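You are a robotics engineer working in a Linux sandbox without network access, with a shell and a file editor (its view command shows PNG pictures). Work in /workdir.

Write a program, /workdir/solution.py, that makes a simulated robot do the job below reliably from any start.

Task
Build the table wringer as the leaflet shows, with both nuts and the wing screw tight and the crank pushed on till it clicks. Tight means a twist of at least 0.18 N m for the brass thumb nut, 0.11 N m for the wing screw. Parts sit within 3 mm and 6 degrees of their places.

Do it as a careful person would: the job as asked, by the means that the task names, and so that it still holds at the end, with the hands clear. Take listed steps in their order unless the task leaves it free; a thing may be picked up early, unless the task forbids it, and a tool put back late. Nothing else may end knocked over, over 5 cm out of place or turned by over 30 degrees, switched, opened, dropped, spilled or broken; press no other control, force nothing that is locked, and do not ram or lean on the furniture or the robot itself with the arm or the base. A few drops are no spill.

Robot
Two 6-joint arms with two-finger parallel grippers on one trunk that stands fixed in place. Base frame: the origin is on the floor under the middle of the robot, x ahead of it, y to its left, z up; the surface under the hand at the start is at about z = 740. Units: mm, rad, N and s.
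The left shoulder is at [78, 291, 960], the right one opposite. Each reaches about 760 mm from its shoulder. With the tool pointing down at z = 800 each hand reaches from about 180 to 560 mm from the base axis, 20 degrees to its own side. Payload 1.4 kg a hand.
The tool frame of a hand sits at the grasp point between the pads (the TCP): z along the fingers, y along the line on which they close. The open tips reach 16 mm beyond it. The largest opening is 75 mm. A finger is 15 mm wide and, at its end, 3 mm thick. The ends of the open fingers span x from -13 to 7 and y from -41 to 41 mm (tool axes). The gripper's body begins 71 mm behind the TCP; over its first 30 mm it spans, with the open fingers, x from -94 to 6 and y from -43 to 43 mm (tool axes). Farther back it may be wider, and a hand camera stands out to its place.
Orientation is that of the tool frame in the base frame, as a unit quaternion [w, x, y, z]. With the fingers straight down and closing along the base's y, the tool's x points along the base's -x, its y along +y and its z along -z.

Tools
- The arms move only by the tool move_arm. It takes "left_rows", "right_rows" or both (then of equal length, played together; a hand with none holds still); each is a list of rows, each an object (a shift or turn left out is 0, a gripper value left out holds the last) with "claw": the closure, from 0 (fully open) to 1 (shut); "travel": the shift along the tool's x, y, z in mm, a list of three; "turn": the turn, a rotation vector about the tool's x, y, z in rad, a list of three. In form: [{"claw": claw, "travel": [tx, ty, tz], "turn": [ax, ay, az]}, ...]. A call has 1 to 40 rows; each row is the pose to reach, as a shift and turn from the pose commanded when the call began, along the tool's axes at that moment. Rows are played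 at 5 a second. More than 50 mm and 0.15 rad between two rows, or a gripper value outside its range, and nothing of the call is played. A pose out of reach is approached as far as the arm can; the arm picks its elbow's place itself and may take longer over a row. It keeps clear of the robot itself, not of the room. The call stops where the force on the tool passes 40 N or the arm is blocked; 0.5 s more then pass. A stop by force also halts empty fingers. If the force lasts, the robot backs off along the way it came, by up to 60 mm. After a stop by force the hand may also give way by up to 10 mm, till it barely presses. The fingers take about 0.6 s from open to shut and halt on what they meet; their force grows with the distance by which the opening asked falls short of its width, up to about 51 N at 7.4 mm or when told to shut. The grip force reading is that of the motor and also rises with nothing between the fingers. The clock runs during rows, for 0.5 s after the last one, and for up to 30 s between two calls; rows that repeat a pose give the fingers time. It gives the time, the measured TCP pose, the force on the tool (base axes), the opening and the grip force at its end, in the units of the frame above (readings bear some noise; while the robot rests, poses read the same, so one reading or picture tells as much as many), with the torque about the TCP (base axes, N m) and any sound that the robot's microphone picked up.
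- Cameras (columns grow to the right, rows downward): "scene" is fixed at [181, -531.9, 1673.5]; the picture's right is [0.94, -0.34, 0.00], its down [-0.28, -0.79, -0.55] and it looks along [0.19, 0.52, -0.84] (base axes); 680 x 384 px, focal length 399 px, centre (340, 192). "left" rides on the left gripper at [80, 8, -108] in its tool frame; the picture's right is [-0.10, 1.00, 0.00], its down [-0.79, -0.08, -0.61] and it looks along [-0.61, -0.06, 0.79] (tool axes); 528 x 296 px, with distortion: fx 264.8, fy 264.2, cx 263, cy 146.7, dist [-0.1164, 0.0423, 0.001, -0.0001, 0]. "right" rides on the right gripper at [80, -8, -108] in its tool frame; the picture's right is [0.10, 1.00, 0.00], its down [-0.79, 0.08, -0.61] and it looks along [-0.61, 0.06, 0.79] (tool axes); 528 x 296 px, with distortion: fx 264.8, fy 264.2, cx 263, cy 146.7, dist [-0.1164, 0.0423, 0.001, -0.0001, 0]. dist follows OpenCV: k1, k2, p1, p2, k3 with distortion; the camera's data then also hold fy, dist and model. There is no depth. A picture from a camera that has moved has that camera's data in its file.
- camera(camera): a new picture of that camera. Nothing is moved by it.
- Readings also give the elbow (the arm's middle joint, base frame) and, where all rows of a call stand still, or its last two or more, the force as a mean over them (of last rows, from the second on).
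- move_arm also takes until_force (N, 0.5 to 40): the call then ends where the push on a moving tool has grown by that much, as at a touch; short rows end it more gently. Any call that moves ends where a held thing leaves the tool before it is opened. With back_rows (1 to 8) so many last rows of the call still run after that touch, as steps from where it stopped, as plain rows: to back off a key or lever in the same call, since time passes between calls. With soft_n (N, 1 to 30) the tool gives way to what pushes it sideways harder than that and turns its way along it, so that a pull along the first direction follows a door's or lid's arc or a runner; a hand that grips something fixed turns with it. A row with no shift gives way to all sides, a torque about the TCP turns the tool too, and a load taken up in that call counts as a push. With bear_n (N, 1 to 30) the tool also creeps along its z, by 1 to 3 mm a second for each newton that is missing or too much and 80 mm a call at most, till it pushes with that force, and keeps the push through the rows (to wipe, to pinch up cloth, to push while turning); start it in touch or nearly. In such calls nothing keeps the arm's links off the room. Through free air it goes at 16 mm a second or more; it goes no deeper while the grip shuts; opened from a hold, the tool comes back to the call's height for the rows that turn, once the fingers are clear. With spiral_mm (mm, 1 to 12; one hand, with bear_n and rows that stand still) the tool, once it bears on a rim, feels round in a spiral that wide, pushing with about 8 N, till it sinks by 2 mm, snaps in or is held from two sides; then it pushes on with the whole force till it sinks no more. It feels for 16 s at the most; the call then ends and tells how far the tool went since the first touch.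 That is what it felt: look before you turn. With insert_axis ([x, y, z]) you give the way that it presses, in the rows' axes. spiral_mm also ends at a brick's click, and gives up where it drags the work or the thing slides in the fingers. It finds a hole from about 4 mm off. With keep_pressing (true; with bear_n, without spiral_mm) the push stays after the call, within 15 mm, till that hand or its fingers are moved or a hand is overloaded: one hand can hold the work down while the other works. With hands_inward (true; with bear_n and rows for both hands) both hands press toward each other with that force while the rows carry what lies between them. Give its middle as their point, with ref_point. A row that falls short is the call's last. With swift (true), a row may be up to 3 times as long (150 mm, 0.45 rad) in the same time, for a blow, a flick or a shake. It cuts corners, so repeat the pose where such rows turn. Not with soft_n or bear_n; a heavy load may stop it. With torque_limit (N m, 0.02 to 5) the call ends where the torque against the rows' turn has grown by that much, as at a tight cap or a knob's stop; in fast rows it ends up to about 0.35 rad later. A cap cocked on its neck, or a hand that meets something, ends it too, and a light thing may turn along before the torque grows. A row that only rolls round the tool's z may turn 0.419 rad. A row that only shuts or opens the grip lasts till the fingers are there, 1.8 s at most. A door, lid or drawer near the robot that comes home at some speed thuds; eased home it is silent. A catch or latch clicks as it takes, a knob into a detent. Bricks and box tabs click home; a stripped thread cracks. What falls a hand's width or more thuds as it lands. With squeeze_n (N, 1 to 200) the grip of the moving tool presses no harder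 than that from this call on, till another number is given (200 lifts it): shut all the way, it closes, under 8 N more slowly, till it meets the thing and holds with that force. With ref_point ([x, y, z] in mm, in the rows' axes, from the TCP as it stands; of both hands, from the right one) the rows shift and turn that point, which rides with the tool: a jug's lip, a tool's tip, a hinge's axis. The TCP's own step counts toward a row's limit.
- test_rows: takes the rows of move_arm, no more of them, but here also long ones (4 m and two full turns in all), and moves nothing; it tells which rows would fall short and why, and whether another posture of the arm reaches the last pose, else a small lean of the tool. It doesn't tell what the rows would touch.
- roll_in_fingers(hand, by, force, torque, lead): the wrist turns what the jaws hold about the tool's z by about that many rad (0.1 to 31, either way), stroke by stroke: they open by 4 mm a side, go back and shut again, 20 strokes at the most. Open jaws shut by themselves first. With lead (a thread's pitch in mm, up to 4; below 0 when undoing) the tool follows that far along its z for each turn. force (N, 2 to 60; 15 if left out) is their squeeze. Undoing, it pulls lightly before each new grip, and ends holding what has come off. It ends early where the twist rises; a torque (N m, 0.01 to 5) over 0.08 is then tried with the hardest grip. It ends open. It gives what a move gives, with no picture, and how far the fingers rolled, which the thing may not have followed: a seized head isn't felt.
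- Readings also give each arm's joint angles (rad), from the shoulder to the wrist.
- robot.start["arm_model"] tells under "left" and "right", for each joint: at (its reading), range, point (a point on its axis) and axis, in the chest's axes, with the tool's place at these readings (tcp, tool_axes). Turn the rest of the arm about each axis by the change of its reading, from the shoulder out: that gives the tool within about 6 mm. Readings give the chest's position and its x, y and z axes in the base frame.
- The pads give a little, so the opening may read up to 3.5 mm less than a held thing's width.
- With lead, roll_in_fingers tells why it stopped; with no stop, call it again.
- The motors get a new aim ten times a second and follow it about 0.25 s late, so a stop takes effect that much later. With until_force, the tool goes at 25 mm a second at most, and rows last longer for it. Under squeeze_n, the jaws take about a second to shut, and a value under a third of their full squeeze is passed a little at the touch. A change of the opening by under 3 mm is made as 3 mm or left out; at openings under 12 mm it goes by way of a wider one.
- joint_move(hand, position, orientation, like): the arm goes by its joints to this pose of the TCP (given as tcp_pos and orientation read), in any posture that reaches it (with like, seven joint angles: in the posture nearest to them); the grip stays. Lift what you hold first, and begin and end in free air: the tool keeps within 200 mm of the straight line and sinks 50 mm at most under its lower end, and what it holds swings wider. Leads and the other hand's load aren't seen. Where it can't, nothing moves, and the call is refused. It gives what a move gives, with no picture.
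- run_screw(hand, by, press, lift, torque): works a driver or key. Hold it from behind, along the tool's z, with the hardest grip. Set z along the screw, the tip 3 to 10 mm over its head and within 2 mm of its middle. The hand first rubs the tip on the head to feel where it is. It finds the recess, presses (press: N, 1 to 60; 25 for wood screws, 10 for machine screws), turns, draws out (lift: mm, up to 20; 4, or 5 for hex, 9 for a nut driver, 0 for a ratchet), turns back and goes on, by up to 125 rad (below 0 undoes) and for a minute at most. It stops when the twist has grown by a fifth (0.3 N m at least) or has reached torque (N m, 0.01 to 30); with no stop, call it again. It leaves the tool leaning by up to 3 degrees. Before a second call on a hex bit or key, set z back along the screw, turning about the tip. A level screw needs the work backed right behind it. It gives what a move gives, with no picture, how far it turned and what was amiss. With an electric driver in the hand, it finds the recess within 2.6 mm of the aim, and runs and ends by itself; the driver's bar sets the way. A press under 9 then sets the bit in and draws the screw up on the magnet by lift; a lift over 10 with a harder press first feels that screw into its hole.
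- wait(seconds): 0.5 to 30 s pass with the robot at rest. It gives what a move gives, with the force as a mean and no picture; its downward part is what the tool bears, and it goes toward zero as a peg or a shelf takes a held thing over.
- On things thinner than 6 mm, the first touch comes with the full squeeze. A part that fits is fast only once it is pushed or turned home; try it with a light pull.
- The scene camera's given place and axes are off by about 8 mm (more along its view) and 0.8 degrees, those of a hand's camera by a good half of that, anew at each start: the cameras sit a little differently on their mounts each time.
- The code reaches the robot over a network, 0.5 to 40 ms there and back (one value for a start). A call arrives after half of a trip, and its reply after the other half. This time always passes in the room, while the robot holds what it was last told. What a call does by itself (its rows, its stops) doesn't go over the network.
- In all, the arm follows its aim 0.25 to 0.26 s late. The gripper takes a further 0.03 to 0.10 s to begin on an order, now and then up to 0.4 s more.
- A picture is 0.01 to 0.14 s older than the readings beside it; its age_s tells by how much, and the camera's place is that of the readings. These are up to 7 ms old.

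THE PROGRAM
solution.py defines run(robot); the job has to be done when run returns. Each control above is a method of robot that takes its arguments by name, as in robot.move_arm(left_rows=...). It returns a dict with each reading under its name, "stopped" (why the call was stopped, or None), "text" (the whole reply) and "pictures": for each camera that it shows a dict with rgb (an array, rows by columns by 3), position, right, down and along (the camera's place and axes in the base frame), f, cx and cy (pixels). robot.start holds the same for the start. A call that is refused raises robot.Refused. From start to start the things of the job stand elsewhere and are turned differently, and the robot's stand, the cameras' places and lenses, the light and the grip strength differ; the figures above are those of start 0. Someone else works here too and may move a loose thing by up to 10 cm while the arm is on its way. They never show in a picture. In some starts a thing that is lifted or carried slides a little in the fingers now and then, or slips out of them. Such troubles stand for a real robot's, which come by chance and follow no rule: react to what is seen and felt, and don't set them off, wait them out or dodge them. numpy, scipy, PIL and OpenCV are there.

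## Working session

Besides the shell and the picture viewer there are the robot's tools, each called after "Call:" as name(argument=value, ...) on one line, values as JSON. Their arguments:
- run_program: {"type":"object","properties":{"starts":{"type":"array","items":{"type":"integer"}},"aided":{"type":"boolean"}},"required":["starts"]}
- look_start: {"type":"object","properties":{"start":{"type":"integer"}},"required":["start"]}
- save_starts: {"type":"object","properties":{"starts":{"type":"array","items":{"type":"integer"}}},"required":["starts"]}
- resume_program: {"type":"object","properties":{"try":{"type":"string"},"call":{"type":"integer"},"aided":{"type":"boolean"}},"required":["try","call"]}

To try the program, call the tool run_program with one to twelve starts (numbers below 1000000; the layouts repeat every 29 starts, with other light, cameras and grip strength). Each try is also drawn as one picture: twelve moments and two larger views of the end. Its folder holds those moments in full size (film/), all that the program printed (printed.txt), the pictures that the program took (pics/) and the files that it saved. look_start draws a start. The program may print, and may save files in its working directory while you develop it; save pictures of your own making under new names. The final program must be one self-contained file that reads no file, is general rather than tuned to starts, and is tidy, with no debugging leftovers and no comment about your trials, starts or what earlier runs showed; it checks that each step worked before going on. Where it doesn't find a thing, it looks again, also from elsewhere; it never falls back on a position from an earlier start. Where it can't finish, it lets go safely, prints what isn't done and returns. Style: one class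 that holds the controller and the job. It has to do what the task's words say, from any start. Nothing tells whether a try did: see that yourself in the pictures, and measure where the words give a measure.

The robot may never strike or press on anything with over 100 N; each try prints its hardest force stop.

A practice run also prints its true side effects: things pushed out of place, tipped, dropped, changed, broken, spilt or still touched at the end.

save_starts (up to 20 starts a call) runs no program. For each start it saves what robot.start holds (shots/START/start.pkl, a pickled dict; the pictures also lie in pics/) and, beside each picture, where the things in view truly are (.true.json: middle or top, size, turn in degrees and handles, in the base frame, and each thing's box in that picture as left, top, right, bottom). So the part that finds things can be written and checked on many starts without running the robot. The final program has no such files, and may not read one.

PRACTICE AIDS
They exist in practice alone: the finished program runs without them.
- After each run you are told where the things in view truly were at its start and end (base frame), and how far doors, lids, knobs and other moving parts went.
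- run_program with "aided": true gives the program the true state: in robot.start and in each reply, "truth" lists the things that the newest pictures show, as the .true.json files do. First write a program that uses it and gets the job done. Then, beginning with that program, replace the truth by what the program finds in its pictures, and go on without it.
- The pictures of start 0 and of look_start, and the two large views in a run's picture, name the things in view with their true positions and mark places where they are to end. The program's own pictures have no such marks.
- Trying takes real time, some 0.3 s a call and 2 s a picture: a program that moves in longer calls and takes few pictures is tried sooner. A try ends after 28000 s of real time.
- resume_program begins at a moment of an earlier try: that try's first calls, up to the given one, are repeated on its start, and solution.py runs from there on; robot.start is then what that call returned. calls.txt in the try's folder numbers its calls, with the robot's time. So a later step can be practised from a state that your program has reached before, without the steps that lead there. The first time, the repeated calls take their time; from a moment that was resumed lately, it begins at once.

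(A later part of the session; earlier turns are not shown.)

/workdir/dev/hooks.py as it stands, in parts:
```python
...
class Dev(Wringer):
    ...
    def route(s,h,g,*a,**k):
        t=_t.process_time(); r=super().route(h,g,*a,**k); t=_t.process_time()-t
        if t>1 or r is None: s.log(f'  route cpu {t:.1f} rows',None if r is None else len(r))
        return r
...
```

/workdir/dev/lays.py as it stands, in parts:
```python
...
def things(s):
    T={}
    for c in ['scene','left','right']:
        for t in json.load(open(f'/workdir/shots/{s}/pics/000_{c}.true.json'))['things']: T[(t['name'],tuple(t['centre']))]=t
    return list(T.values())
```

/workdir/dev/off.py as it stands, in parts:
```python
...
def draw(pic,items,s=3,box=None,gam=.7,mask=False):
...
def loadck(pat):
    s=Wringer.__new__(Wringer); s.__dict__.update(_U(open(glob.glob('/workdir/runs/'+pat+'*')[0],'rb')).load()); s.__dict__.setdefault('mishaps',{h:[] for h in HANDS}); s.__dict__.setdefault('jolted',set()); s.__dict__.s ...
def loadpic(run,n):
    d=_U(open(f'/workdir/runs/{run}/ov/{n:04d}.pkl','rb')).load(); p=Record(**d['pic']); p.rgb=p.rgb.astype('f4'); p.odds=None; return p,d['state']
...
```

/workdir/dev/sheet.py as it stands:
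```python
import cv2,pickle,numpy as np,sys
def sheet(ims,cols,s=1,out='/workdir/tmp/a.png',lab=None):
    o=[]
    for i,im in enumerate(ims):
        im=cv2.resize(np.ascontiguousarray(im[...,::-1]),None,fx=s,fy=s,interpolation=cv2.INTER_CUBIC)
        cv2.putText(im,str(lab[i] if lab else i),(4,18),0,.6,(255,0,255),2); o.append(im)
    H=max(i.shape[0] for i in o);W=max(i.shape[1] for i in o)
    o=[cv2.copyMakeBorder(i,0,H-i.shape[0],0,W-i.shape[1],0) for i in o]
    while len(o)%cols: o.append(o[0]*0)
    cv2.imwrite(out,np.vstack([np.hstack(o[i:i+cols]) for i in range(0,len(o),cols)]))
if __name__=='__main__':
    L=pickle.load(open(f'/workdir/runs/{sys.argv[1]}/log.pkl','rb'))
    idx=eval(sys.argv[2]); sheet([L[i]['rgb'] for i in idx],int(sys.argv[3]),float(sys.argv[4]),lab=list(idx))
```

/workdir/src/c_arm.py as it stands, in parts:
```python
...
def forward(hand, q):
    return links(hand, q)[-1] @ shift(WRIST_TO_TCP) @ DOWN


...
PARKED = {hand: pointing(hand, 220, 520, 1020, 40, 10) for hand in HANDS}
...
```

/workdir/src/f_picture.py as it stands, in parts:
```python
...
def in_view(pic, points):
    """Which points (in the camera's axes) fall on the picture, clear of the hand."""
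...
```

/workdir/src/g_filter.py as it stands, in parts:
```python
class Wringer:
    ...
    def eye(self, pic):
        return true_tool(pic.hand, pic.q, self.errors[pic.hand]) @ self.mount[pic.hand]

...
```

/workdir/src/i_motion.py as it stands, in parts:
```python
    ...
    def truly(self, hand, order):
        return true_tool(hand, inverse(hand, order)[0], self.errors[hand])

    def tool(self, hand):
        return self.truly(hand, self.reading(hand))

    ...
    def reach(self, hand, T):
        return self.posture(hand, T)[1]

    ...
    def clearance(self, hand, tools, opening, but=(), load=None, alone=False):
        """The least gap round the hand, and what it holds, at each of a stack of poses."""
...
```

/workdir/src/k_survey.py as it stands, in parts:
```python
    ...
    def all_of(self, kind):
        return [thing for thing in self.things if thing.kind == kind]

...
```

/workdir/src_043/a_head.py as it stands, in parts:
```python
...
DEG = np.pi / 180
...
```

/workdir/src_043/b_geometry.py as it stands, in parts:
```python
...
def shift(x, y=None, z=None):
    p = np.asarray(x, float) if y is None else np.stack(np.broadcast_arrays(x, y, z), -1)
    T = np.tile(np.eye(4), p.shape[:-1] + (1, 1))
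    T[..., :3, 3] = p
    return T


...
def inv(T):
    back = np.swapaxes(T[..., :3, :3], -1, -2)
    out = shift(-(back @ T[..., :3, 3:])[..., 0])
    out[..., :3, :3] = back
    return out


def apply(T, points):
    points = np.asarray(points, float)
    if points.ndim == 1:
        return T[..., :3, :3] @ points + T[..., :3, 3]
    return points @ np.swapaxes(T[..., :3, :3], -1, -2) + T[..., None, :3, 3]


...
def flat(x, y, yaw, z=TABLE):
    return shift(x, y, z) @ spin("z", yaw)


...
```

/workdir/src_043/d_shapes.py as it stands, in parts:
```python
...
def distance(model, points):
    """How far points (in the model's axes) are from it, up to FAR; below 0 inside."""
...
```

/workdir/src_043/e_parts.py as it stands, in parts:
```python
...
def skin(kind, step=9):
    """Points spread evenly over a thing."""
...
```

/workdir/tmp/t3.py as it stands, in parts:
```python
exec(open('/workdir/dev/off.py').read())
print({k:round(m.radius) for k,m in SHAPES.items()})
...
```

View /workdir/tmp/a.png

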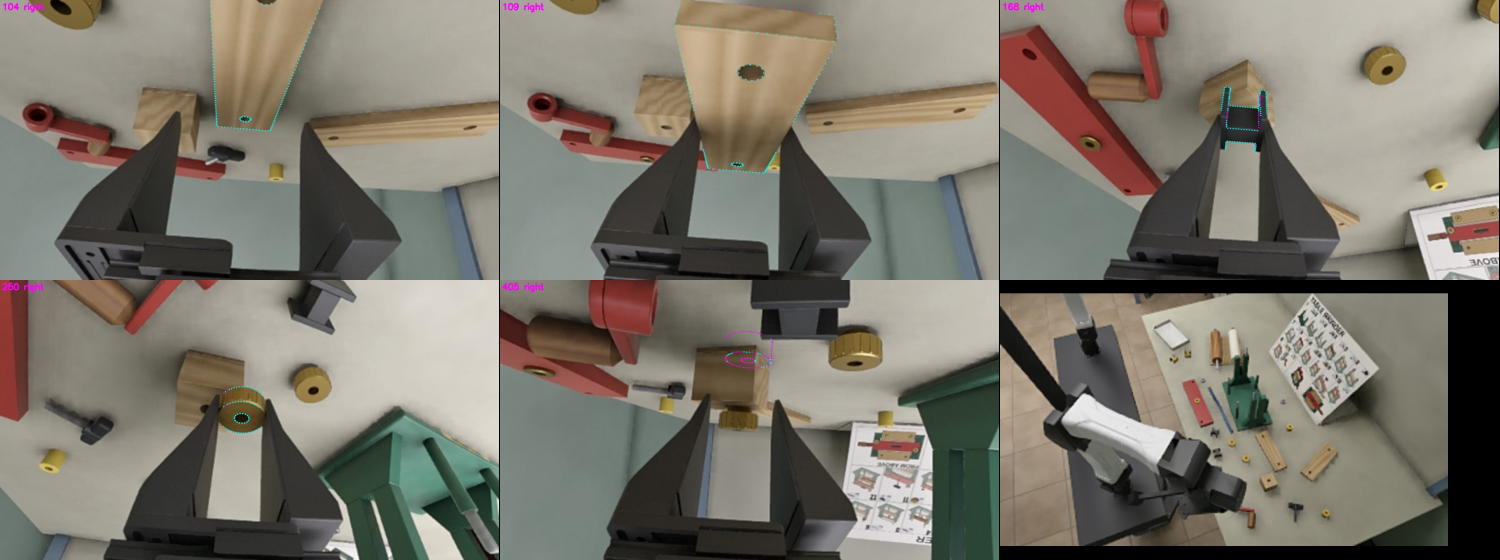

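```bash
cd /workdir; cat src/h_find.py src/k_survey.py; grep -n holder runs/044_start244/log.txt | head; ls shots | tr '\n' ' '
```

```text
    # -- finding things by their colours and shapes ---------------------------------------------

    def on_level(self, pic, pixels, z):
        """The points at height z that pixels show."""
        eye = self.eye(pic)
        rays = ray(pic, pixels) @ eye[:3, :3].T
        return eye[:3, 3] + rays * (z - eye[2, 3]) / np.minimum(rays[..., 2:], -1e-3)

    def free_pixels(self, pic, but=None):
        """The pixels that neither the hand nor a known thing explains."""
        if pic.odds is None:
            coarse = np.stack(np.meshgrid(*(np.arange(4, n, 8) for n in pic.size)), -1)
            points = self.on_level(pic, coarse, TABLE)
            inside = (abs(points[..., 0] - 470) < 230) & (abs(points[..., 1]) < 560)
            ground = cv2.resize(inside.astype("u1"), tuple(pic.size), interpolation=cv2.INTER_NEAREST)
            pic.odds = colour_odds(pic, (ground > 0) & ~pic.hidden)
        taken = np.zeros(pic.hidden.shape, "u1")
        for model, T in self.occluders(pic, but):
            if but is None or (model is not SHAPES["cradle"] and norm(apply(T, model.middle)) < norm(
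                    apply(inv(self.eye(pic)) @ but.pose, but.model.middle)) + 30):
                image, origin = paint(pic, model, T)
                taken |= cut_out((image >= 0).astype("u1"), -origin, taken.shape)
        return (~pic.hidden & (cv2.dilate(taken, np.ones((3, 3))) == 0)).astype("f4")

    def slide(self, pic, free, kind, poses, window):
        """The best of some poses, moved along the table to where the thing's colours are."""
        model, eye = SHAPES[kind], self.eye(pic)
        matches = [match_colours(pic, free, model, inv(eye) @ pose, window) for pose in poses]
        best = int(np.argmax([m.gain for m in matches]))
        match, middle = matches[best], apply(poses[best], model.middle)
        target = self.on_level(pic, project(pic, apply(match.T, model.middle)), middle[2])
        match.pose = shift(target - middle) @ poses[best]
        return match

    def guesses(self, pic, free, kind, lying, tried):
        """Poses at which a thing of this kind may lie, from the patches of its colour."""
        model, folds, eye = SHAPES[kind], FOLDS.get(kind, 2), self.eye(pic)
        middle = apply(lying, model.middle)
        stuff = "hole" if kind == "collar" else model.stuffs[0]
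        mask = ((pic.odds["pit" if kind == "collar" else stuff] > 0.3) & (free > 0)).astype("u1")
        if kind != "collar":
            mask = cv2.morphologyEx(mask, cv2.MORPH_CLOSE, np.ones((3, 3)))
        _, _, stats, centres = cv2.connectedComponentsWithStats(mask)
        for area, centre in zip(stats[1:, cv2.CC_STAT_AREA], centres[1:]):
            point = self.on_level(pic, centre, TABLE + 0.6 * middle[2])
            if area < 6 or not (110 < point[0] < 900 and abs(point[1]) < 760):
                continue
            place = shift(point[0], point[1], TABLE)
            image, _ = paint(pic, model, inv(eye) @ place @ shift(-middle * (1, 1, 0)) @ lying)
            ratio = area / max((model.stuffs[image] == stuff).sum(), 1)
            if not 0.2 < ratio < (8 if kind == "collar" else 3) or any(
                    norm(point[:2] - old) < 0.35 * model.radius for old in tried):
                continue
            step = np.clip(10 / model.radius, 10 * DEG, 20 * DEG)
            yaws = np.arange(0, 2 * np.pi / folds - 0.01, step) if folds else np.zeros(1)
            scale = pic.focal[0] / norm(point - eye[:3, 3])
            match = self.slide(pic, free, kind, place @ spin("z", yaws) @ shift(-middle * (1, 1, 0))
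                               @ lying, int(0.6 * model.radius * scale) + 3)
            for turns in ((-0.5, 0, 0.5), (-0.25, 0, 0.25)) if folds else ():
                poses = about(apply(match.pose, model.middle), spin("z", np.multiply(turns, step)))
                match = self.slide(pic, free, kind, poses @ match.pose, 6)
            if match.colour > (0 if kind == "collar" else 0.25) and match.sight > 0.3:
                if match.sight > 0.85:
                    tried.append(point[:2])
                yield match.pose

    def judge(self, kind, pose, views):
        """How well a thing at this pose agrees with all pictures, and a bettered pose."""
        model, merits, weights, poses = SHAPES[kind], [], [], []
        for pic, free in views:
            back = inv(self.eye(pic))
            middle = apply(back @ pose, model.middle)
            if middle[2] < 50 or (abs(project(pic, middle) - pic.centre) > pic.centre + 60).any():
                continue
            scale = pic.focal[0] / norm(middle)
            match = self.slide(pic, free, kind, [pose], int(8 * scale) + 2)
            if match.sight < (0.7 if model.radius < 40 else 0.3):
                continue
            R = pose[:3, :3]
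            spread = model.slack.copy()
            spread[:3, :3] += R.T @ np.diag([9, 9, 0.5]) @ R
            spread[3:, 3:] += R.T @ np.diag([3e-5, 3e-5, 0.01]) @ R
            fit = fit_edges(pic, model, back @ match.pose, spread, self.occluders(pic, None),
                            reaches=(2.5,) if model.radius < 40 else (5, 2.5))
            merits.append(fit.share + 0.3 * min(match.colour + 0.6 * (kind == "collar"), 1.3))
            weights.append((scale * match.sight) ** 3)
            turn = yaw_of(inv(back) @ fit.T @ inv(pose))
            centre = apply(inv(back) @ fit.T, model.middle)
            poses.append(shift((centre - apply(pose, model.middle)) * (1, 1, 0))
                         @ about(apply(pose, model.middle), spin("z", turn)) @ pose)
        if not merits:
            return 0, pose
        best = np.argmax(np.multiply(merits, weights))
        return (np.dot(merits, weights) + 0.6 * 0.03) / (sum(weights) + 0.03), poses[best]

    def rests(self, kind):
        """The ways in which a thing that is looked for may lie; the rollers come in their cradle."""
        rests = [LYING.get(kind, np.eye(4))]
        if kind in SUPPORTS:
            rests.append(shift(0, 0, SUPPORTS[kind][1]) @ rests[0])
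        if any(thing.lost for thing in self.all_of(kind)):
            return rests + [FLIPPED_CRANK] * (kind == "crank")
        return rests[1:] if "roller" in kind else rests[:1]

    def has_place(self, kind, pose, found):
        """Whether a thing can lie at a pose, for all that is known of the other things."""
        middle = apply(pose, SHAPES[kind].middle)
        support, height = SUPPORTS.get(kind, (None, 0))
        if self.table is not None and apply_planes(self.table, middle) > 0:
            return False
        for other, T in found + [(t.kind, t.pose) for t in self.things if not (t.hand or t.lost)]:
            if other == support:
                over = distance(SHAPES[other], apply(inv(T), [(*middle[:2], TABLE + 4)]))[0] < 2
                if over != (pose[2, 3] - TABLE - LYING.get(kind, np.eye(4))[2, 3] > height / 2):
                    return False
            elif (distance(SHAPES[other], apply(inv(T), [middle]))[0] < 7
                  or (other == kind and norm(middle - apply(T, SHAPES[kind].middle)) < 25)):
                return False
        return True

    def find(self, wanted, pics, thorough):
        """Looks for things ({kind: number}) in pictures; gives (kind, pose) of those it finds."""
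        views = [(pic, self.free_pixels(pic)) for pic in pics]
        rated = []
        for kind in wanted:
            tried, judged = [], []
            for pose in [pose for view, lying in product(views, self.rests(kind))
                         for pose in self.guesses(*view, kind, lying, [] if thorough else tried)]:
                if not any(self.same(kind, pose, old, 6, 0.15) for old in judged):
                    judged.append(pose)
                    rated.append((*self.judge(kind, pose, views), kind))
        found = []
        for merit, pose, kind in sorted(rated, key=lambda r: -r[0]):
            if (merit > (0.85 if SHAPES[kind].radius < 60 else 0.7) and self.has_place(kind, pose, found)
                    and sum(k == kind for k, _ in found) < wanted[kind]):
                found.append((kind, pose))
        return found

    @staticmethod
    def same(kind, A, B, mm, rad):
        folds = FOLDS.get(kind, 2)
        turn = wrap(yaw_of(A @ inv(B)), 2 * np.pi / folds) if folds else 0
        return norm(A[:3, 3] - B[:3, 3]) < mm and abs(turn) < rad

    def fit_askew(self, pic, thing):
        """Fits a long thing that may have come to lean on another; tells whether that worked."""
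        back, others = inv(self.eye(pic)), self.occluders(pic, thing)
        x, y, turn = grid(np.arange(-48, 49, 16), np.arange(-48, 49, 16), (0, -0.25, 0.25))
        starts = shift(x, y, 6) @ about(apply(thing.pose, thing.model.middle), spin("z", turn)) @ thing.pose
        fits = [fit_edges(pic, thing.model, back @ start, np.diag([100] * 3 + [0.02] * 3), others,
                          reaches=(10, 6, 4, 2.5)) for start in starts]
        best = max(fits, key=lambda fit: (fit.share - 0.6) * fit.count)
        pose, lying = inv(back) @ best.T, LYING.get(thing.kind, np.eye(4))
        low = apply(pose, thing.model.corners)[:, 2].min() - TABLE
        if best.share > 0.8 and best.count > 50 and -8 < low < 45:
            for guess in (flat(*pose[:2, 3], yaw_of(pose)) @ lying, pose):
                thing.pose = guess
                self.doubt(thing, 4, 0.04)
                if self.measure(pic, thing, least=best.share - 0.1).good:
                    return True
        return False

    def locate(self, pic, thing, least=0.55, insist=False):
        """Measures a thing; where its place in the picture is unsure, its colours lead the way."""
        expected, H = self.expect(pic, thing)
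        middle = apply(expected, thing.model.middle)
        if middle[2] < 30 or not in_view(pic, apply(expected, thing.model.points[::5])).any():
            return Record(good=False, count=0, share=0)
        sigma = np.sqrt(np.trace(H[:3] @ self.cov @ H[:3].T)) * pic.focal[0] / norm(middle)
        start = None
        if sigma > 3:
            free, start = self.free_pixels(pic, thing), expected
            for window in (int(min(2.5 * sigma, 70)), 6):
                start = match_colours(pic, free, thing.model, start, window).T
        fit = self.measure(pic, thing, start, least)
        if not fit.good and fit.count and insist:
            x, y, turn = grid(*[np.arange(-9, 9.1, 1.5)] * 2, np.arange(-6, 6.1, 2) / thing.model.radius)
            motions = inv(thing.pose) @ shift(x, y, 0) @ about(thing.pose[:3, 3], spin("z", turn))
            spread = np.diag([1] * 3 + [1e-4] * 3) + thing.model.slack
            start = seek(pic, thing.model, expected, motions @ thing.pose, spread,
                         self.occluders(pic, thing)).T
            self.loosen(thing, 3, 2 / thing.model.radius)
            fit = self.measure(pic, thing, start, least - 0.13)
        return fit

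    # -- looking round --------------------------------------------------------------------------

    def learn_cameras(self):
        """Finds how each camera sits on its hand, from pictures of the fingers."""
        rows = {}
        for hand in HANDS:
            goal = pointing(hand, *VIEWS[0])
            steps = untwist(inv(self.order[hand]) @ between(self.order[hand], goal, 12))
            rows[hand + "_rows"] = [{"travel": v[:3].tolist(), "turn": v[3:].tolist()} for v in steps]
            self.order[hand] = goal
        self.call("move_arm", **rows)
        shots = {hand: [] for hand in HANDS}
        for opening in (50, 25, 5):
            rows = [{"claw": 1 - opening / OPEN}] * 2
            self.call("move_arm", left_rows=rows, right_rows=rows)
            for hand in HANDS:
                pic = picture(self.robot.camera(camera=hand)["pictures"][hand])
                shots[hand].append((pic, self.width(hand), inv(self.reading(hand)) @ pic.given))
                self.opening[hand] = opening
        for hand in HANDS:
            given = np.array([shot[2] for shot in shots[hand]])
            self.given[hand] = given[0] @ twist(np.median(untwist(inv(given[0]) @ given), 0))
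            self.mount[hand] = fit_mount(hand, [shot[:2] for shot in shots[hand]])[0]
            self.lens[hand] = shots[hand][0][0]

    def survey(self):
        """Finds the frame and all the other things."""
        pics = []
        for aside in (0, -45):
            for hand in HANDS:
                for x, y, *rest in VIEWS:
                    self.go(hand, pointing(hand, x, y + aside, *rest))
                    pics.append(self.look(hand))
                self.go(hand, PARKED[hand])
            if self.find_frame(pics):
                break
        else:
            raise Setback("the frame is not to be seen")
        self.find_leaflet(pics)
        self.collect(pics)
        self.comb(np.exp(-((CELLS[:, 1] - self.frame.pose[1, 3] + 100) / 520) ** 4), pics, 14)
        self.table = np.array([self.table_edge(pics, side * DEG) for side in (90, 180, 270)])

    def table_edge(self, pics, side):
        """The first straight step in colour beyond the things on one side, as a plane."""
        corners = np.concatenate([apply(t.pose, t.model.corners) for t in self.things])
        turns = spin("z", side + np.arange(-4, 5) * DEG)
        local = apply(inv(turns), corners[corners[:, 0] < 650])
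        out = local[..., 0].max(1)[:, None] + np.arange(-16, 320, 4)
        lengthwise = np.linspace(local[4, :, 1].min(), local[4, :, 1].max(), 16)
        points = np.stack(np.broadcast_arrays(out[..., None], lengthwise, TABLE), -1)
        steps = []
        for pic in pics:
            seen = apply(inv(self.eye(pic)) @ turns[:, None], points)
            tone = np.log(sample(pic.rgb, project(pic, seen)) + 8)
            tone[~in_view(pic, seen)] = np.nan
            steps.append(tone[:, 4:] - tone[:, :-4])
        steps = np.ma.masked_invalid(np.concatenate(steps, 2))
        size = np.ma.median(abs(steps).max(-1), 2).filled(0) * (steps.count(2)[..., 0] > 8)
        first = np.argmax(size.max(0) > 0.22)
        size = (size * (size > 0.22))[:, first:first + 14]
        k, far = np.unravel_index(size.argmax(), size.shape)
        return np.r_[turns[k, :2, 0], 12 - out[k, first + far + 2]]

    def frame_guesses(self, pics):
        """The places at which the frame may stand, the best first, each with its picture."""
        found = []
        for pic in pics:
            for pose in self.guesses(pic, self.free_pixels(pic), "frame", np.eye(4), []):
                fit = fit_edges(pic, SHAPES["frame"], inv(self.eye(pic)) @ pose,
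                                np.diag([225] * 3 + [0.0025, 0.0025, 0.01]), reaches=(8, 5, 3, 2.5))
                found.append(((fit.share - 0.7) * fit.count, pose, pic))
        return sorted((f for f in found if f[0] > 0), key=lambda f: -f[0])

    def find_frame(self, pics):
        """Takes in the frame; tells whether the pictures show it."""
        found = self.frame_guesses(pics)
        if not found:
            return False
        self.frame = self.add_thing("frame", found[0][1], (25, 0.12))
        left = list({id(pic): pic for pic in [f[2] for f in found] + pics}.values())
        for rounds in range(2):
            left = [pic for pic in left if not self.locate(pic, self.frame, 0.65).good]
            self.face(self.frame, pics)
        return True

    def find_leaflet(self, pics):
        """The leaflet leans behind the things, facing the robot; its white face gives it away."""
        x, y = grid(np.arange(540, 900, 10), np.arange(-450, 560, 14))
        up, across = grid(np.r_[-0.12, -0.05, 0.03:1:0.13, 1.08], np.r_[-250, -224, -200:201:40, 224, 250])
        signs = np.where((abs(up - 0.5) < 0.5) & (abs(across) < 211), 1, -1)
        poses, votes = flat(x, y, 0), 0
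        for pic in pics:
            white = self.free_pixels(pic) * ((pic.odds["paper"] > 0.3) - np.float32(0.25))
            seen = apply(inv(self.eye(pic)) @ poses, np.c_[150 * up, across, 5 + 260 * up])
            votes += (sample(white, project(pic, seen)) * in_view(pic, seen)) @ signs
        leaflet = self.add_thing("leaflet", poses[votes.argmax()], (10, 0.05))
        for pic in pics:
            self.measure(pic, leaflet, least=0.6)

    def face(self, thing, pics):
        """Turns a thing end for end if the pictures agree better with that."""
        poses, votes = thing.pose @ HALF_TURNS, np.zeros(2)
        for pic, k in product(pics, (0, 1)):
            fit = fit_edges(pic, thing.model, inv(self.eye(pic)) @ poses[k],
                            np.diag([1] * 3 + [1e-4] * 3), self.occluders(pic, thing), reaches=(2.5,))
            if fit.count:
                telling = abs(distance(thing.model, apply(HALF_TURNS[1], fit.edges.points))) > 2
                votes[k] += (fit.edges.found - 0.5) @ (fit.edges.weights * telling)
        thing.pose, thing.unsure = poses[votes.argmax()], np.ptp(votes) < 12

    def tell_ends(self, roller):
        """Takes more pictures till it is plain at which end of a roller its long shaft is."""
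        ends, pics = apply(roller.pose, [(126, 0, 0), (-126, 0, 0)]), []
        while roller.unsure and len(pics) < 4:
            pics.append(self.look_at(ends))
            self.anchor(pics[-1])
            self.locate(pics[-1], roller)
            self.face(roller, pics)
        roller.unsure = False

    def missing(self, groups=GROUPS):
        counts = {kind: count - sum(t.kind == kind and not t.lost for t in self.things)
                  for group in groups for kind, count in group.items()}
        return {kind: count for kind, count in counts.items() if count > 0}

    def collect(self, pics):
        """Takes in those of the missing things that these pictures show."""
        for thorough, group in product((False, True) if len(pics) > 2 else (True,), GROUPS):
            wanted = self.missing([group])
            for kind, pose in self.find(wanted, pics, thorough) if wanted else ():
                known = next((t for t in self.things if t.kind == kind and t.lost), None)
                thing = known or self.add_thing(kind, pose)
                thing.pose, thing.lost, thing.seat = pose, False, None
                self.doubt(thing, 6, 0.08)
                fits = [self.locate(pic, thing, 0.7).good for pic in pics]
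                if known and thing.model.radius > 60 and not any(fits):
                    thing.lost = not self.fit_askew(pics[-1], thing)
                if kind == "wooden roller":
                    self.face(thing, pics)
        rollers = [t for t in self.things if "roller" in t.kind]
        if len(rollers) == 2 and not self.all_of("cradle"):
            x, y, _ = (rollers[0].pose[:3, 3] + rollers[1].pose[:3, 3]) / 2
            cradle = self.add_thing("cradle", flat(x, y, yaw_of(rollers[0].pose)), (4, 0.03))
            for pic in pics:
                self.locate(pic, cradle, 0.6)
            for roller in rollers:
                x, y, z = apply(inv(cradle.pose), roller.pose[:3, 3])
                turn = np.pi * (abs(yaw_of(inv(cradle.pose) @ roller.pose)) > 1.5)
                roller.pose = cradle.pose @ shift(x, 41 * np.sign(y), z) @ spin("z", turn)
                self.doubt(roller, 2, 0.02)

    def all_of(self, kind):
        return [thing for thing in self.things if thing.kind == kind]

    def sight(self, hand, eyes, points, exact=True):
        """How closely cameras at these poses see each of some points; 0 where it is hidden."""
        lens = self.lens[hand]
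        lens.hidden = hand_mask(lens, self.mount[hand], self.opening[hand])
        seen = apply(inv(eyes), points)
        inner = (abs(project(lens, seen) - lens.centre) < lens.centre - 22).all(-1)
        steep = np.clip((eyes[:, 2:3, 3] - points[:, 2]) / norm(seen) / 0.7, 0.2, 1)
        near = (np.minimum(260 / norm(seen), 1.3) * steep) ** 2 * (in_view(lens, seen) & inner)
        screens = [(SHELF, np.eye(4))] + [(thing.model, inv(thing.pose)) for thing in self.things
                                          if not (thing.hand or thing.lost) and thing.model.radius > 60]
        for (eye, row), (model, back) in product(zip(eyes, near), screens) if exact else ():
            if row.any():
                start, shown = apply(back, eye[:3, 3]), np.flatnonzero(row)
                rays = apply(back, points[shown]) - start
                row[shown] *= (1 - cast(model, start, rays)[0]) * norm(rays) < 3
        return near

    def viewpoint(self, points, weights, hands=HANDS):
        """The hand and the pose from which some points are seen best."""
        best, count = (0, None, None), 500
        for hand in hands:
            targets = points[self.random.choice(len(points), count, p=weights / weights.sum())]
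            yaw, tilt, lean, away = self.random.uniform((-2, -0.3, -0.4, 190), (2, 0.9, 0.4, 380),
                                                        (count, 4)).T
            heading = np.arctan2(*(targets - shoulder(hand))[:, 1::-1].T)
            turns = (spin("z", heading) @ spin("y", -tilt) @ spin("x", lean) @ spin("z", yaw) @ DOWN)
            line = self.mount[hand][:3, 3] + np.outer(away, (-0.42, 0, 0.91))
            tools = shift(targets) @ turns @ shift(-line)
            tools = tools[self.reach(hand, tools) > 0.12]
            effort = 1 + norm(tools[:, :3, 3] - self.tool(hand)[:3, 3]) / 1500
            merit = self.sight(hand, tools @ self.mount[hand], points, False) @ weights / effort
            order = np.argsort(-merit)[:60]
            if len(order):
                order = order[self.clearance(hand, tools[order], self.opening[hand], alone=True) > 22][:16]
            for k in order:
                merit = self.sight(hand, tools[[k]] @ self.mount[hand], points)[0] @ weights / effort[k]
                best = max(best, (merit, hand, tools[k]), key=lambda b: b[0])
        return best[1:]

    def look_at(self, points, hands=HANDS):
        """Takes a picture of some points from a good place."""
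        for _ in range(5):
            hand, tool = self.viewpoint(points, np.ones(len(points)), hands)
            if hand:
                self.travel(hand, tool, 5)
                return self.look(hand)
        raise Setback("no camera can be brought to where it is needed")

    def comb(self, weights, pics, tries):
        """Takes more pictures of the likely cells of the table till no part is missing."""
        def discount(pic):
            weights[:] *= np.exp(-2.5 * self.sight(pic.hand, self.eye(pic)[None], CELLS)[0])

        weights *= self.gaps(CELLS[None])[0] > 8
        for pic in pics:
            discount(pic)
        for _ in range(tries):
            if not self.missing():
                return
            hand, tool = self.viewpoint(CELLS, weights)
            if hand:
                with suppress(Setback):
                    self.travel(hand, tool, 5)
                pics = [self.look(hand)]
                self.anchor(pics[0])
                discount(pics[0])
                for kind, pose in self.find(self.missing(), pics, True):
                    with suppress(Setback):
                        pics[1:] = [self.look_at(apply(pose, SHAPES[kind].points))]
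                        self.anchor(pics[1])
                    self.collect(pics)

    def anchor(self, pic, least=0.6):
        """Corrects the arm's errors by the frame and its beam; tells whether either shows."""
        marks = [self.frame] + [thing for thing in self.all_of("beam") if thing.seat]
        fits = [self.locate(pic, thing, least) for thing in marks]
        if not any(fit.good for fit in fits) and sum(fit.count for fit in fits) > 60:
            self.shake(pic.hand, 0.6 * DEG)
            fits = [self.locate(pic, thing, least + 0.05) for thing in marks]
        return any(fit.good for fit in fits)

    def misplaced(self, pic):
        """Whether much of the frame should show in a picture, and does not."""
        fit = self.measure(pic, self.frame)
        return fit.count > 120 and fit.share < 0.45

0 1 10 11 12 13 14 15 16 17 18 19 2 20 21 22 23 24 25 26 27 28 3 4 5 6 7 8 9 
```

```bash
cd /workdir; cat dev/resurvey.py; grep -n -i -A3 "holder" src/e_parts.py | head -30; python3 - <<'E'
import json,glob
for f in glob.glob('/workdir/shots/12/pics/*scene*.true.json'):
    d=json.load(open(f)); 
    for t in (d if isinstance(d,list) else d.get('things',d)): print({k:t[k] for k in t if k in('name','middle','turn','top','size')})
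E
```

```text
from off import *
def resurvey(r,v=False):
    c=loadck(r+'/ck'); s=blank(); s.mount,s.given,s.lens=c.mount,c.given,c.lens; P=allpics(r)[:16]
    if v:
        j=s.judge
        def judge(kind,pose,views):
            o=j(kind,pose,views)
            if kind in v: print('   ',kind,pose[:2,3].round(),round(yaw_of(pose)/DEG),round(o[0],2))
            return o
        s.judge=judge
    t=time.time(); s.find_frame(P); s.collect(P); 
    return s,P,s.missing(),round(time.time()-t)
if __name__=='__main__':
    s,P,m,t=resurvey(sys.argv[1],sys.argv[2:]); print(m,t); print([(t.kind,*t.pose[:2,3].round().tolist()) for t in s.things])
93:    "holder": solid([box(-21.7, 21.7, -21.7, 21.7, 0, 37.5, "wood"), hole((0, 0), 37.5, 4.85)], 2),
94-    "cradle": solid([box(-82, 82, -72, 72, 0, 8, "wood")]
95-                    + [box(-75, 75, s * y - 3, s * y + 3, 8, 15, "wood")
96-                       for s in SIGNS for y in (21, 61)], 4),
--
105:SUPPORTS = {"wooden roller": ("cradle", 8), "top roller": ("cradle", 8), "board": ("holder", 37.5)}
106-# Into how many like sectors a turn about the vertical divides; 0 for round things.
107:FOLDS = {"frame": 1, "wooden roller": 1, "screw": 1, "crank": 1, "leaflet": 1, "holder": 4,
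108-         "collar": 0, "nut": 0, "guide": 0}
109-
110-
{'name': 'wringer frame', 'size': [242.0, 140.0, 218.0]}
{'name': 'drip pan', 'size': [178.0, 100.0, 20.0]}
{'name': 'bronze bearing', 'size': [25.0, 28.0, 22.0]}
{'name': 'pressure block', 'size': [25.0, 28.0, 26.0]}
{'name': 'bronze bearing', 'size': [25.0, 28.0, 22.0]}
{'name': 'pressure block', 'size': [25.0, 28.0, 26.0]}
{'name': 'wooden roller', 'size': [44.0, 44.0, 253.0]}
{'name': 'top roller', 'size': [44.0, 44.0, 232.0]}
{'name': 'leaf spring', 'size': [236.0, 12.0, 21.0]}
{'name': 'top beam', 'size': [228.0, 54.0, 20.0]}
{'name': 'steel collar', 'size': [20.0, 19.0, 12.0]}
{'name': 'feed board', 'size': [160.0, 50.0, 12.0]}
{'name': 'cloth guide', 'size': [21.0, 20.0, 22.0]}
{'name': 'steel collar', 'size': [20.0, 19.0, 12.0]}
{'name': 'feed board', 'size': [160.0, 50.0, 12.0]}
{'name': 'cloth guide', 'size': [21.0, 20.0, 22.0]}
```

```bash
cd /workdir/dev; export OMP_NUM_THREADS=1; python3 resurvey.py 044_start244 holder; python3 - <<'E'
exec(open('/workdir/dev/off.py').read())
s=loadck('044_start244/ck*survey'); h=s.all_of('holder')[0]
ims=[]
for n in sorted(int(f[-8:-4]) for f in glob.glob('/workdir/runs/044_start244/ov/*.pkl')):
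    if n>44: break
    p,st=loadpic('044_start244',n)
    T=inv(s.eye(p))@h.pose; m=apply(T,h.model.middle)
    if m[2]>50 and in_view(p,m[None])[0]:
        im=draw(p,[(h.model,T)],2); cv2.putText(im,str(n),(4,20),0,.8,(255,0,255),2); ims.append(im)
print(len(ims))
ims=ims[:6]+[ims[0]*0]*(6-len(ims[:6]))
cv2.imwrite('/workdir/tmp/a.png',cv2.resize(np.vstack([np.hstack(ims[:3]),np.hstack(ims[3:6])]),None,fx=.6,fy=.6,interpolation=cv2.INTER_AREA)[...,::-1])
E
```

```text
    holder [261. 453.] 12 0.41
    holder [542. 184.] 88 0
    holder [596. 158.] 40 0
    holder [ 514. -432.] 88 1.34
    holder [ 846. -221.] 76 0.22
    holder [ 840. -231.] 84 0.16
    holder [478. 618.] 0 0.36
    holder [ 235. -593.] 72 0.09
    holder [269. 284.] 4 0.2
    holder [538. 176.] -4 0
    holder [596. 153.] 72 0
    holder [ 281. -346.] -4 0.4
    holder [ 842. -185.] -4 0.34
{} 61
[('frame', 577.0, -94.0), ('beam', 395.0, -18.0), ('spring', 468.0, -80.0), ('wooden roller', 568.0, 226.0), ('pan', 404.0, 396.0), ('top roller', 646.0, 201.0), ('board', 576.0, -318.0), ('crank', 379.0, -451.0), ('board', 720.0, -421.0), ('holder', 511.0, -428.0), ('block', 411.0, -179.0), ('guide', 639.0, -588.0), ('guide', 683.0, -260.0), ('block', 389.0, -262.0), ('nut', 455.0, -240.0), ('nut', 477.0, -317.0), ('collar', 454.0, 84.0), ('screw', 537.0, -577.0), ('bearing', 373.0, 239.0), ('collar', 721.0, -140.0), ('bearing', 439.0, 246.0), ('cradle', 607.0, 215.0)]
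7
```

View /workdir/tmp/a.png

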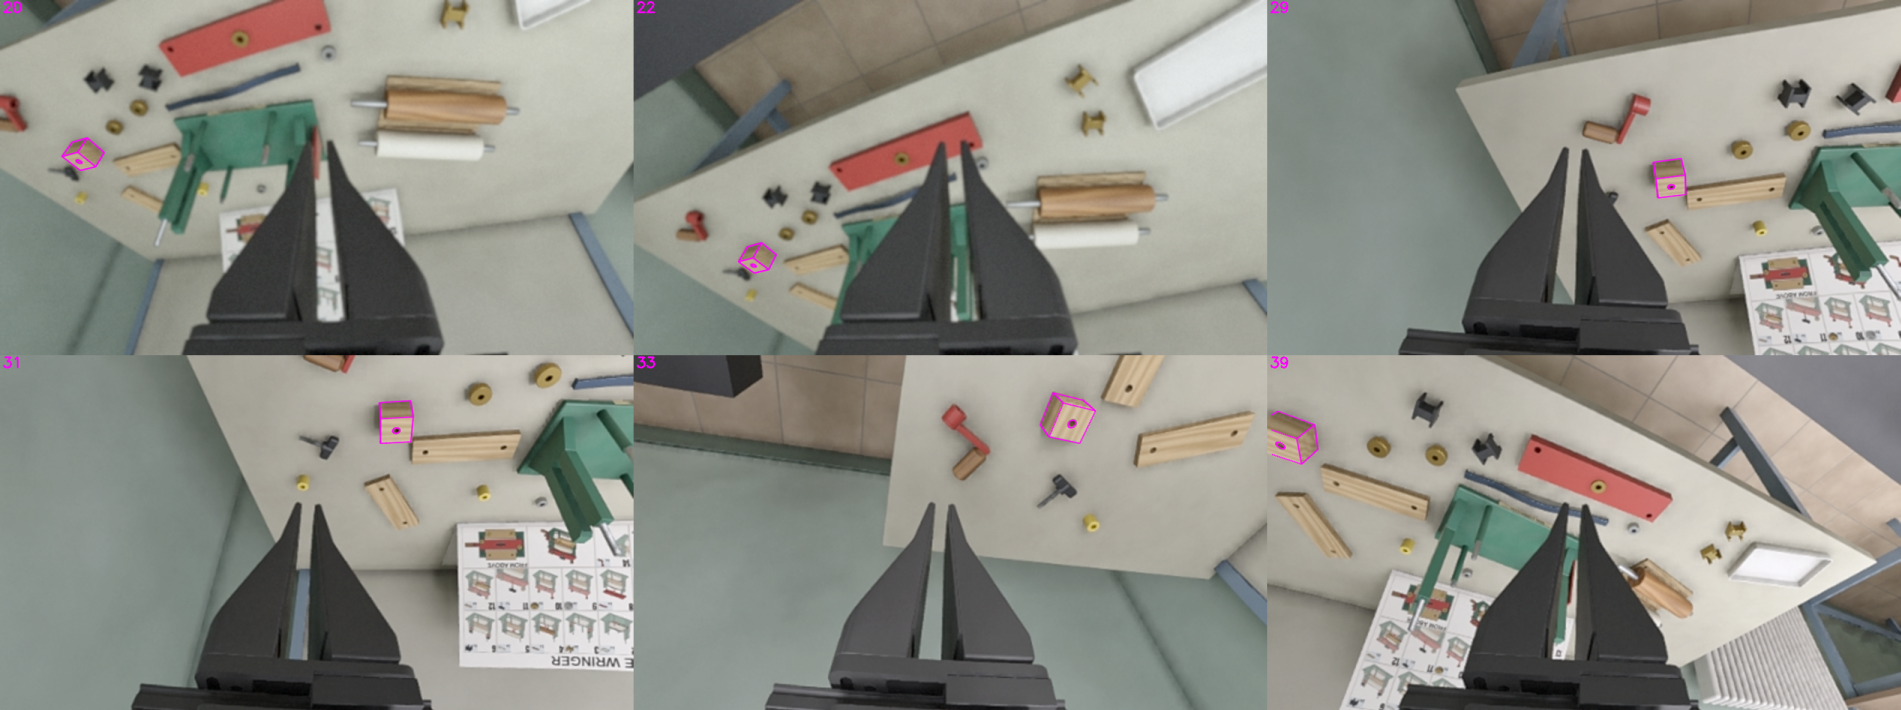

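```bash
cd /workdir/dev; python3 - <<'E'
exec(open('/workdir/dev/off.py').read())
s=loadck('044_start244/ck*survey')
ims=[]
for n in sorted(int(f[-8:-4]) for f in glob.glob('/workdir/runs/044_start244/ov/*.pkl')):
    if n<44 or n>260: continue
    p,st=loadpic('044_start244',n); s.things=st['things']; s.errors=st['errors']; h=s.all_of('holder')[0]
    T=inv(s.eye(p))@h.pose; m=apply(T,h.model.middle)
    if 50<m[2]<330 and in_view(p,m[None])[0]:
        im=draw(p,[(h.model,T)],2); cv2.putText(im,str(n),(4,30),0,1.2,(255,0,255),2); ims.append(im)
print(len(ims))
ims=ims[:12]+[ims[0]*0]*(12-len(ims[:12]))
cv2.imwrite('/workdir/tmp/a.png',cv2.resize(np.vstack([np.hstack(ims[k:k+4]) for k in (0,4,8)]),None,fx=.45,fy=.45,interpolation=cv2.INTER_AREA)[...,::-1])
E
```

```text
17
```

View /workdir/tmp/a.png

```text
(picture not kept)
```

```bash
cd /workdir/dev; grep -n "def skin" -A8 ../src/*.py | head -20; grep -n "def joint_span" -A6 ../src/*.py; cat > ../tmp/t4.py <<'E'
exec(open('/workdir/dev/off.py').read())
s=loadck('044_start244/ck*survey')
p,st=loadpic('044_start244',109); s.things=st['things']; s.errors=st['errors']; s.frame=s.things[0]
b=[t for t in s.things if t.hand][0]; s.load['right']=b
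s.order['right']=forward('right',p.q); s.order['left']=PARKED['left']
s.reading=lambda h:s.order[h]; s.width=lambda h:49
T=s.tool('right'); print('tool',T[:3,3],'board',(T@b.held)[:3,3],'home',b.home.pose[:3,3])
H=s.all_of('holder')[0]
for yaw in range(0,360,30):
    pose=flat(400,-390,yaw*DEG); goal=shift(0,0,55)@pose@b.grip
    if s.reach('right',goal)<.03 or s.clearance('right',goal[None],49,load=b)[0]<5: continue
    for w in (22,13,6):
        r=s.route('right',goal,w)
        if r is not None: break
    if r is None: print(yaw,None); continue
    tl=s.truly('right',r); pts=apply(tl@b.held,skin('board',5))
    g=np.array([distance(H.model,apply(inv(H.pose),P)).min() for P in pts])
    print(yaw,w,len(r),'gap',g[:16].round(),'z',(tl@b.held)[:16,2,3].round()-740)
E
python3 ../tmp/t4.py
```

```text
../src/e_parts.py:112:def skin(kind, step=9):
../src/e_parts.py-113-    """Points spread evenly over a thing."""
../src/e_parts.py-114-    model = SHAPES[kind]
../src/e_parts.py-115-    step = min(model.radius / 3, step)
../src/e_parts.py-116-    points = np.stack(grid(*(np.linspace(a, b, int((b - a) / step) + 2)
../src/e_parts.py-117-                             for a, b in zip(model.low, model.high))), 1)
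../src/e_parts.py-118-    return points[abs(distance(model, points) + step / 6) < step / 2]
../src/e_parts.py-119-
../src/e_parts.py-120-
../src/c_arm.py:60:def joint_span(a, b):
../src/c_arm.py-61-    """Roughly how far the hand goes between two postures."""
../src/c_arm.py-62-    return norm((a - b) * (330, 330, 300, 200, 170, 120))
../src/c_arm.py-63-
../src/c_arm.py-64-
../src/c_arm.py-65-def true_tool(hand, q, errors):
../src/c_arm.py-66-    """Where the tool truly is when the joints read q."""
tool [ 574.84 -357.48  810.36] board [ 574.81 -363.39  791.95] home [ 576.99 -362.78  740.  ]
0 22 17 gap [25. 26. 27. 27. 27. 26. 25. 23. 23. 22. 23. 24. 26. 25. 22. 20.] z [57. 61. 66. 71. 74. 76. 77. 78. 79. 79. 79. 79. 77. 73. 67. 61.]
30 22 23 gap [24. 26. 28. 30. 31. 33. 34. 36. 37. 39. 38. 34. 31. 28. 26. 24.] z [57. 61. 66. 71. 76. 81. 86. 90. 95. 99. 99. 96. 93. 90. 87. 83.]
60 22 28 gap [23. 24. 25. 26. 27. 27. 28. 28. 29. 29. 30. 31. 32. 33. 35. 37.] z [ 56.  59.  63.  67.  70.  74.  78.  82.  86.  90.  93.  97.  99. 102. 105. 107.]
90 22 33 gap [24. 27. 30. 34. 38. 42. 46. 50. 54. 58. 62. 64. 64. 64. 64. 64.] z [ 56.  61.  67.  73.  79.  85.  91.  97. 104. 110. 116. 122. 128. 134. 139. 142.]
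270 22 7 gap [21. 23. 25. 25. 24. 39. 64.] z [56. 60. 63. 63. 62. 59. 55.]
300 22 7 gap [26. 28. 29. 27. 25. 22. 32.] z [60. 66. 68. 66. 63. 60. 55.]
330 22 11 gap [26. 27. 28. 28. 28. 29. 30. 28. 25. 21. 19.] z [57. 61. 65. 69. 71. 73. 73. 71. 66. 61. 55.]
```

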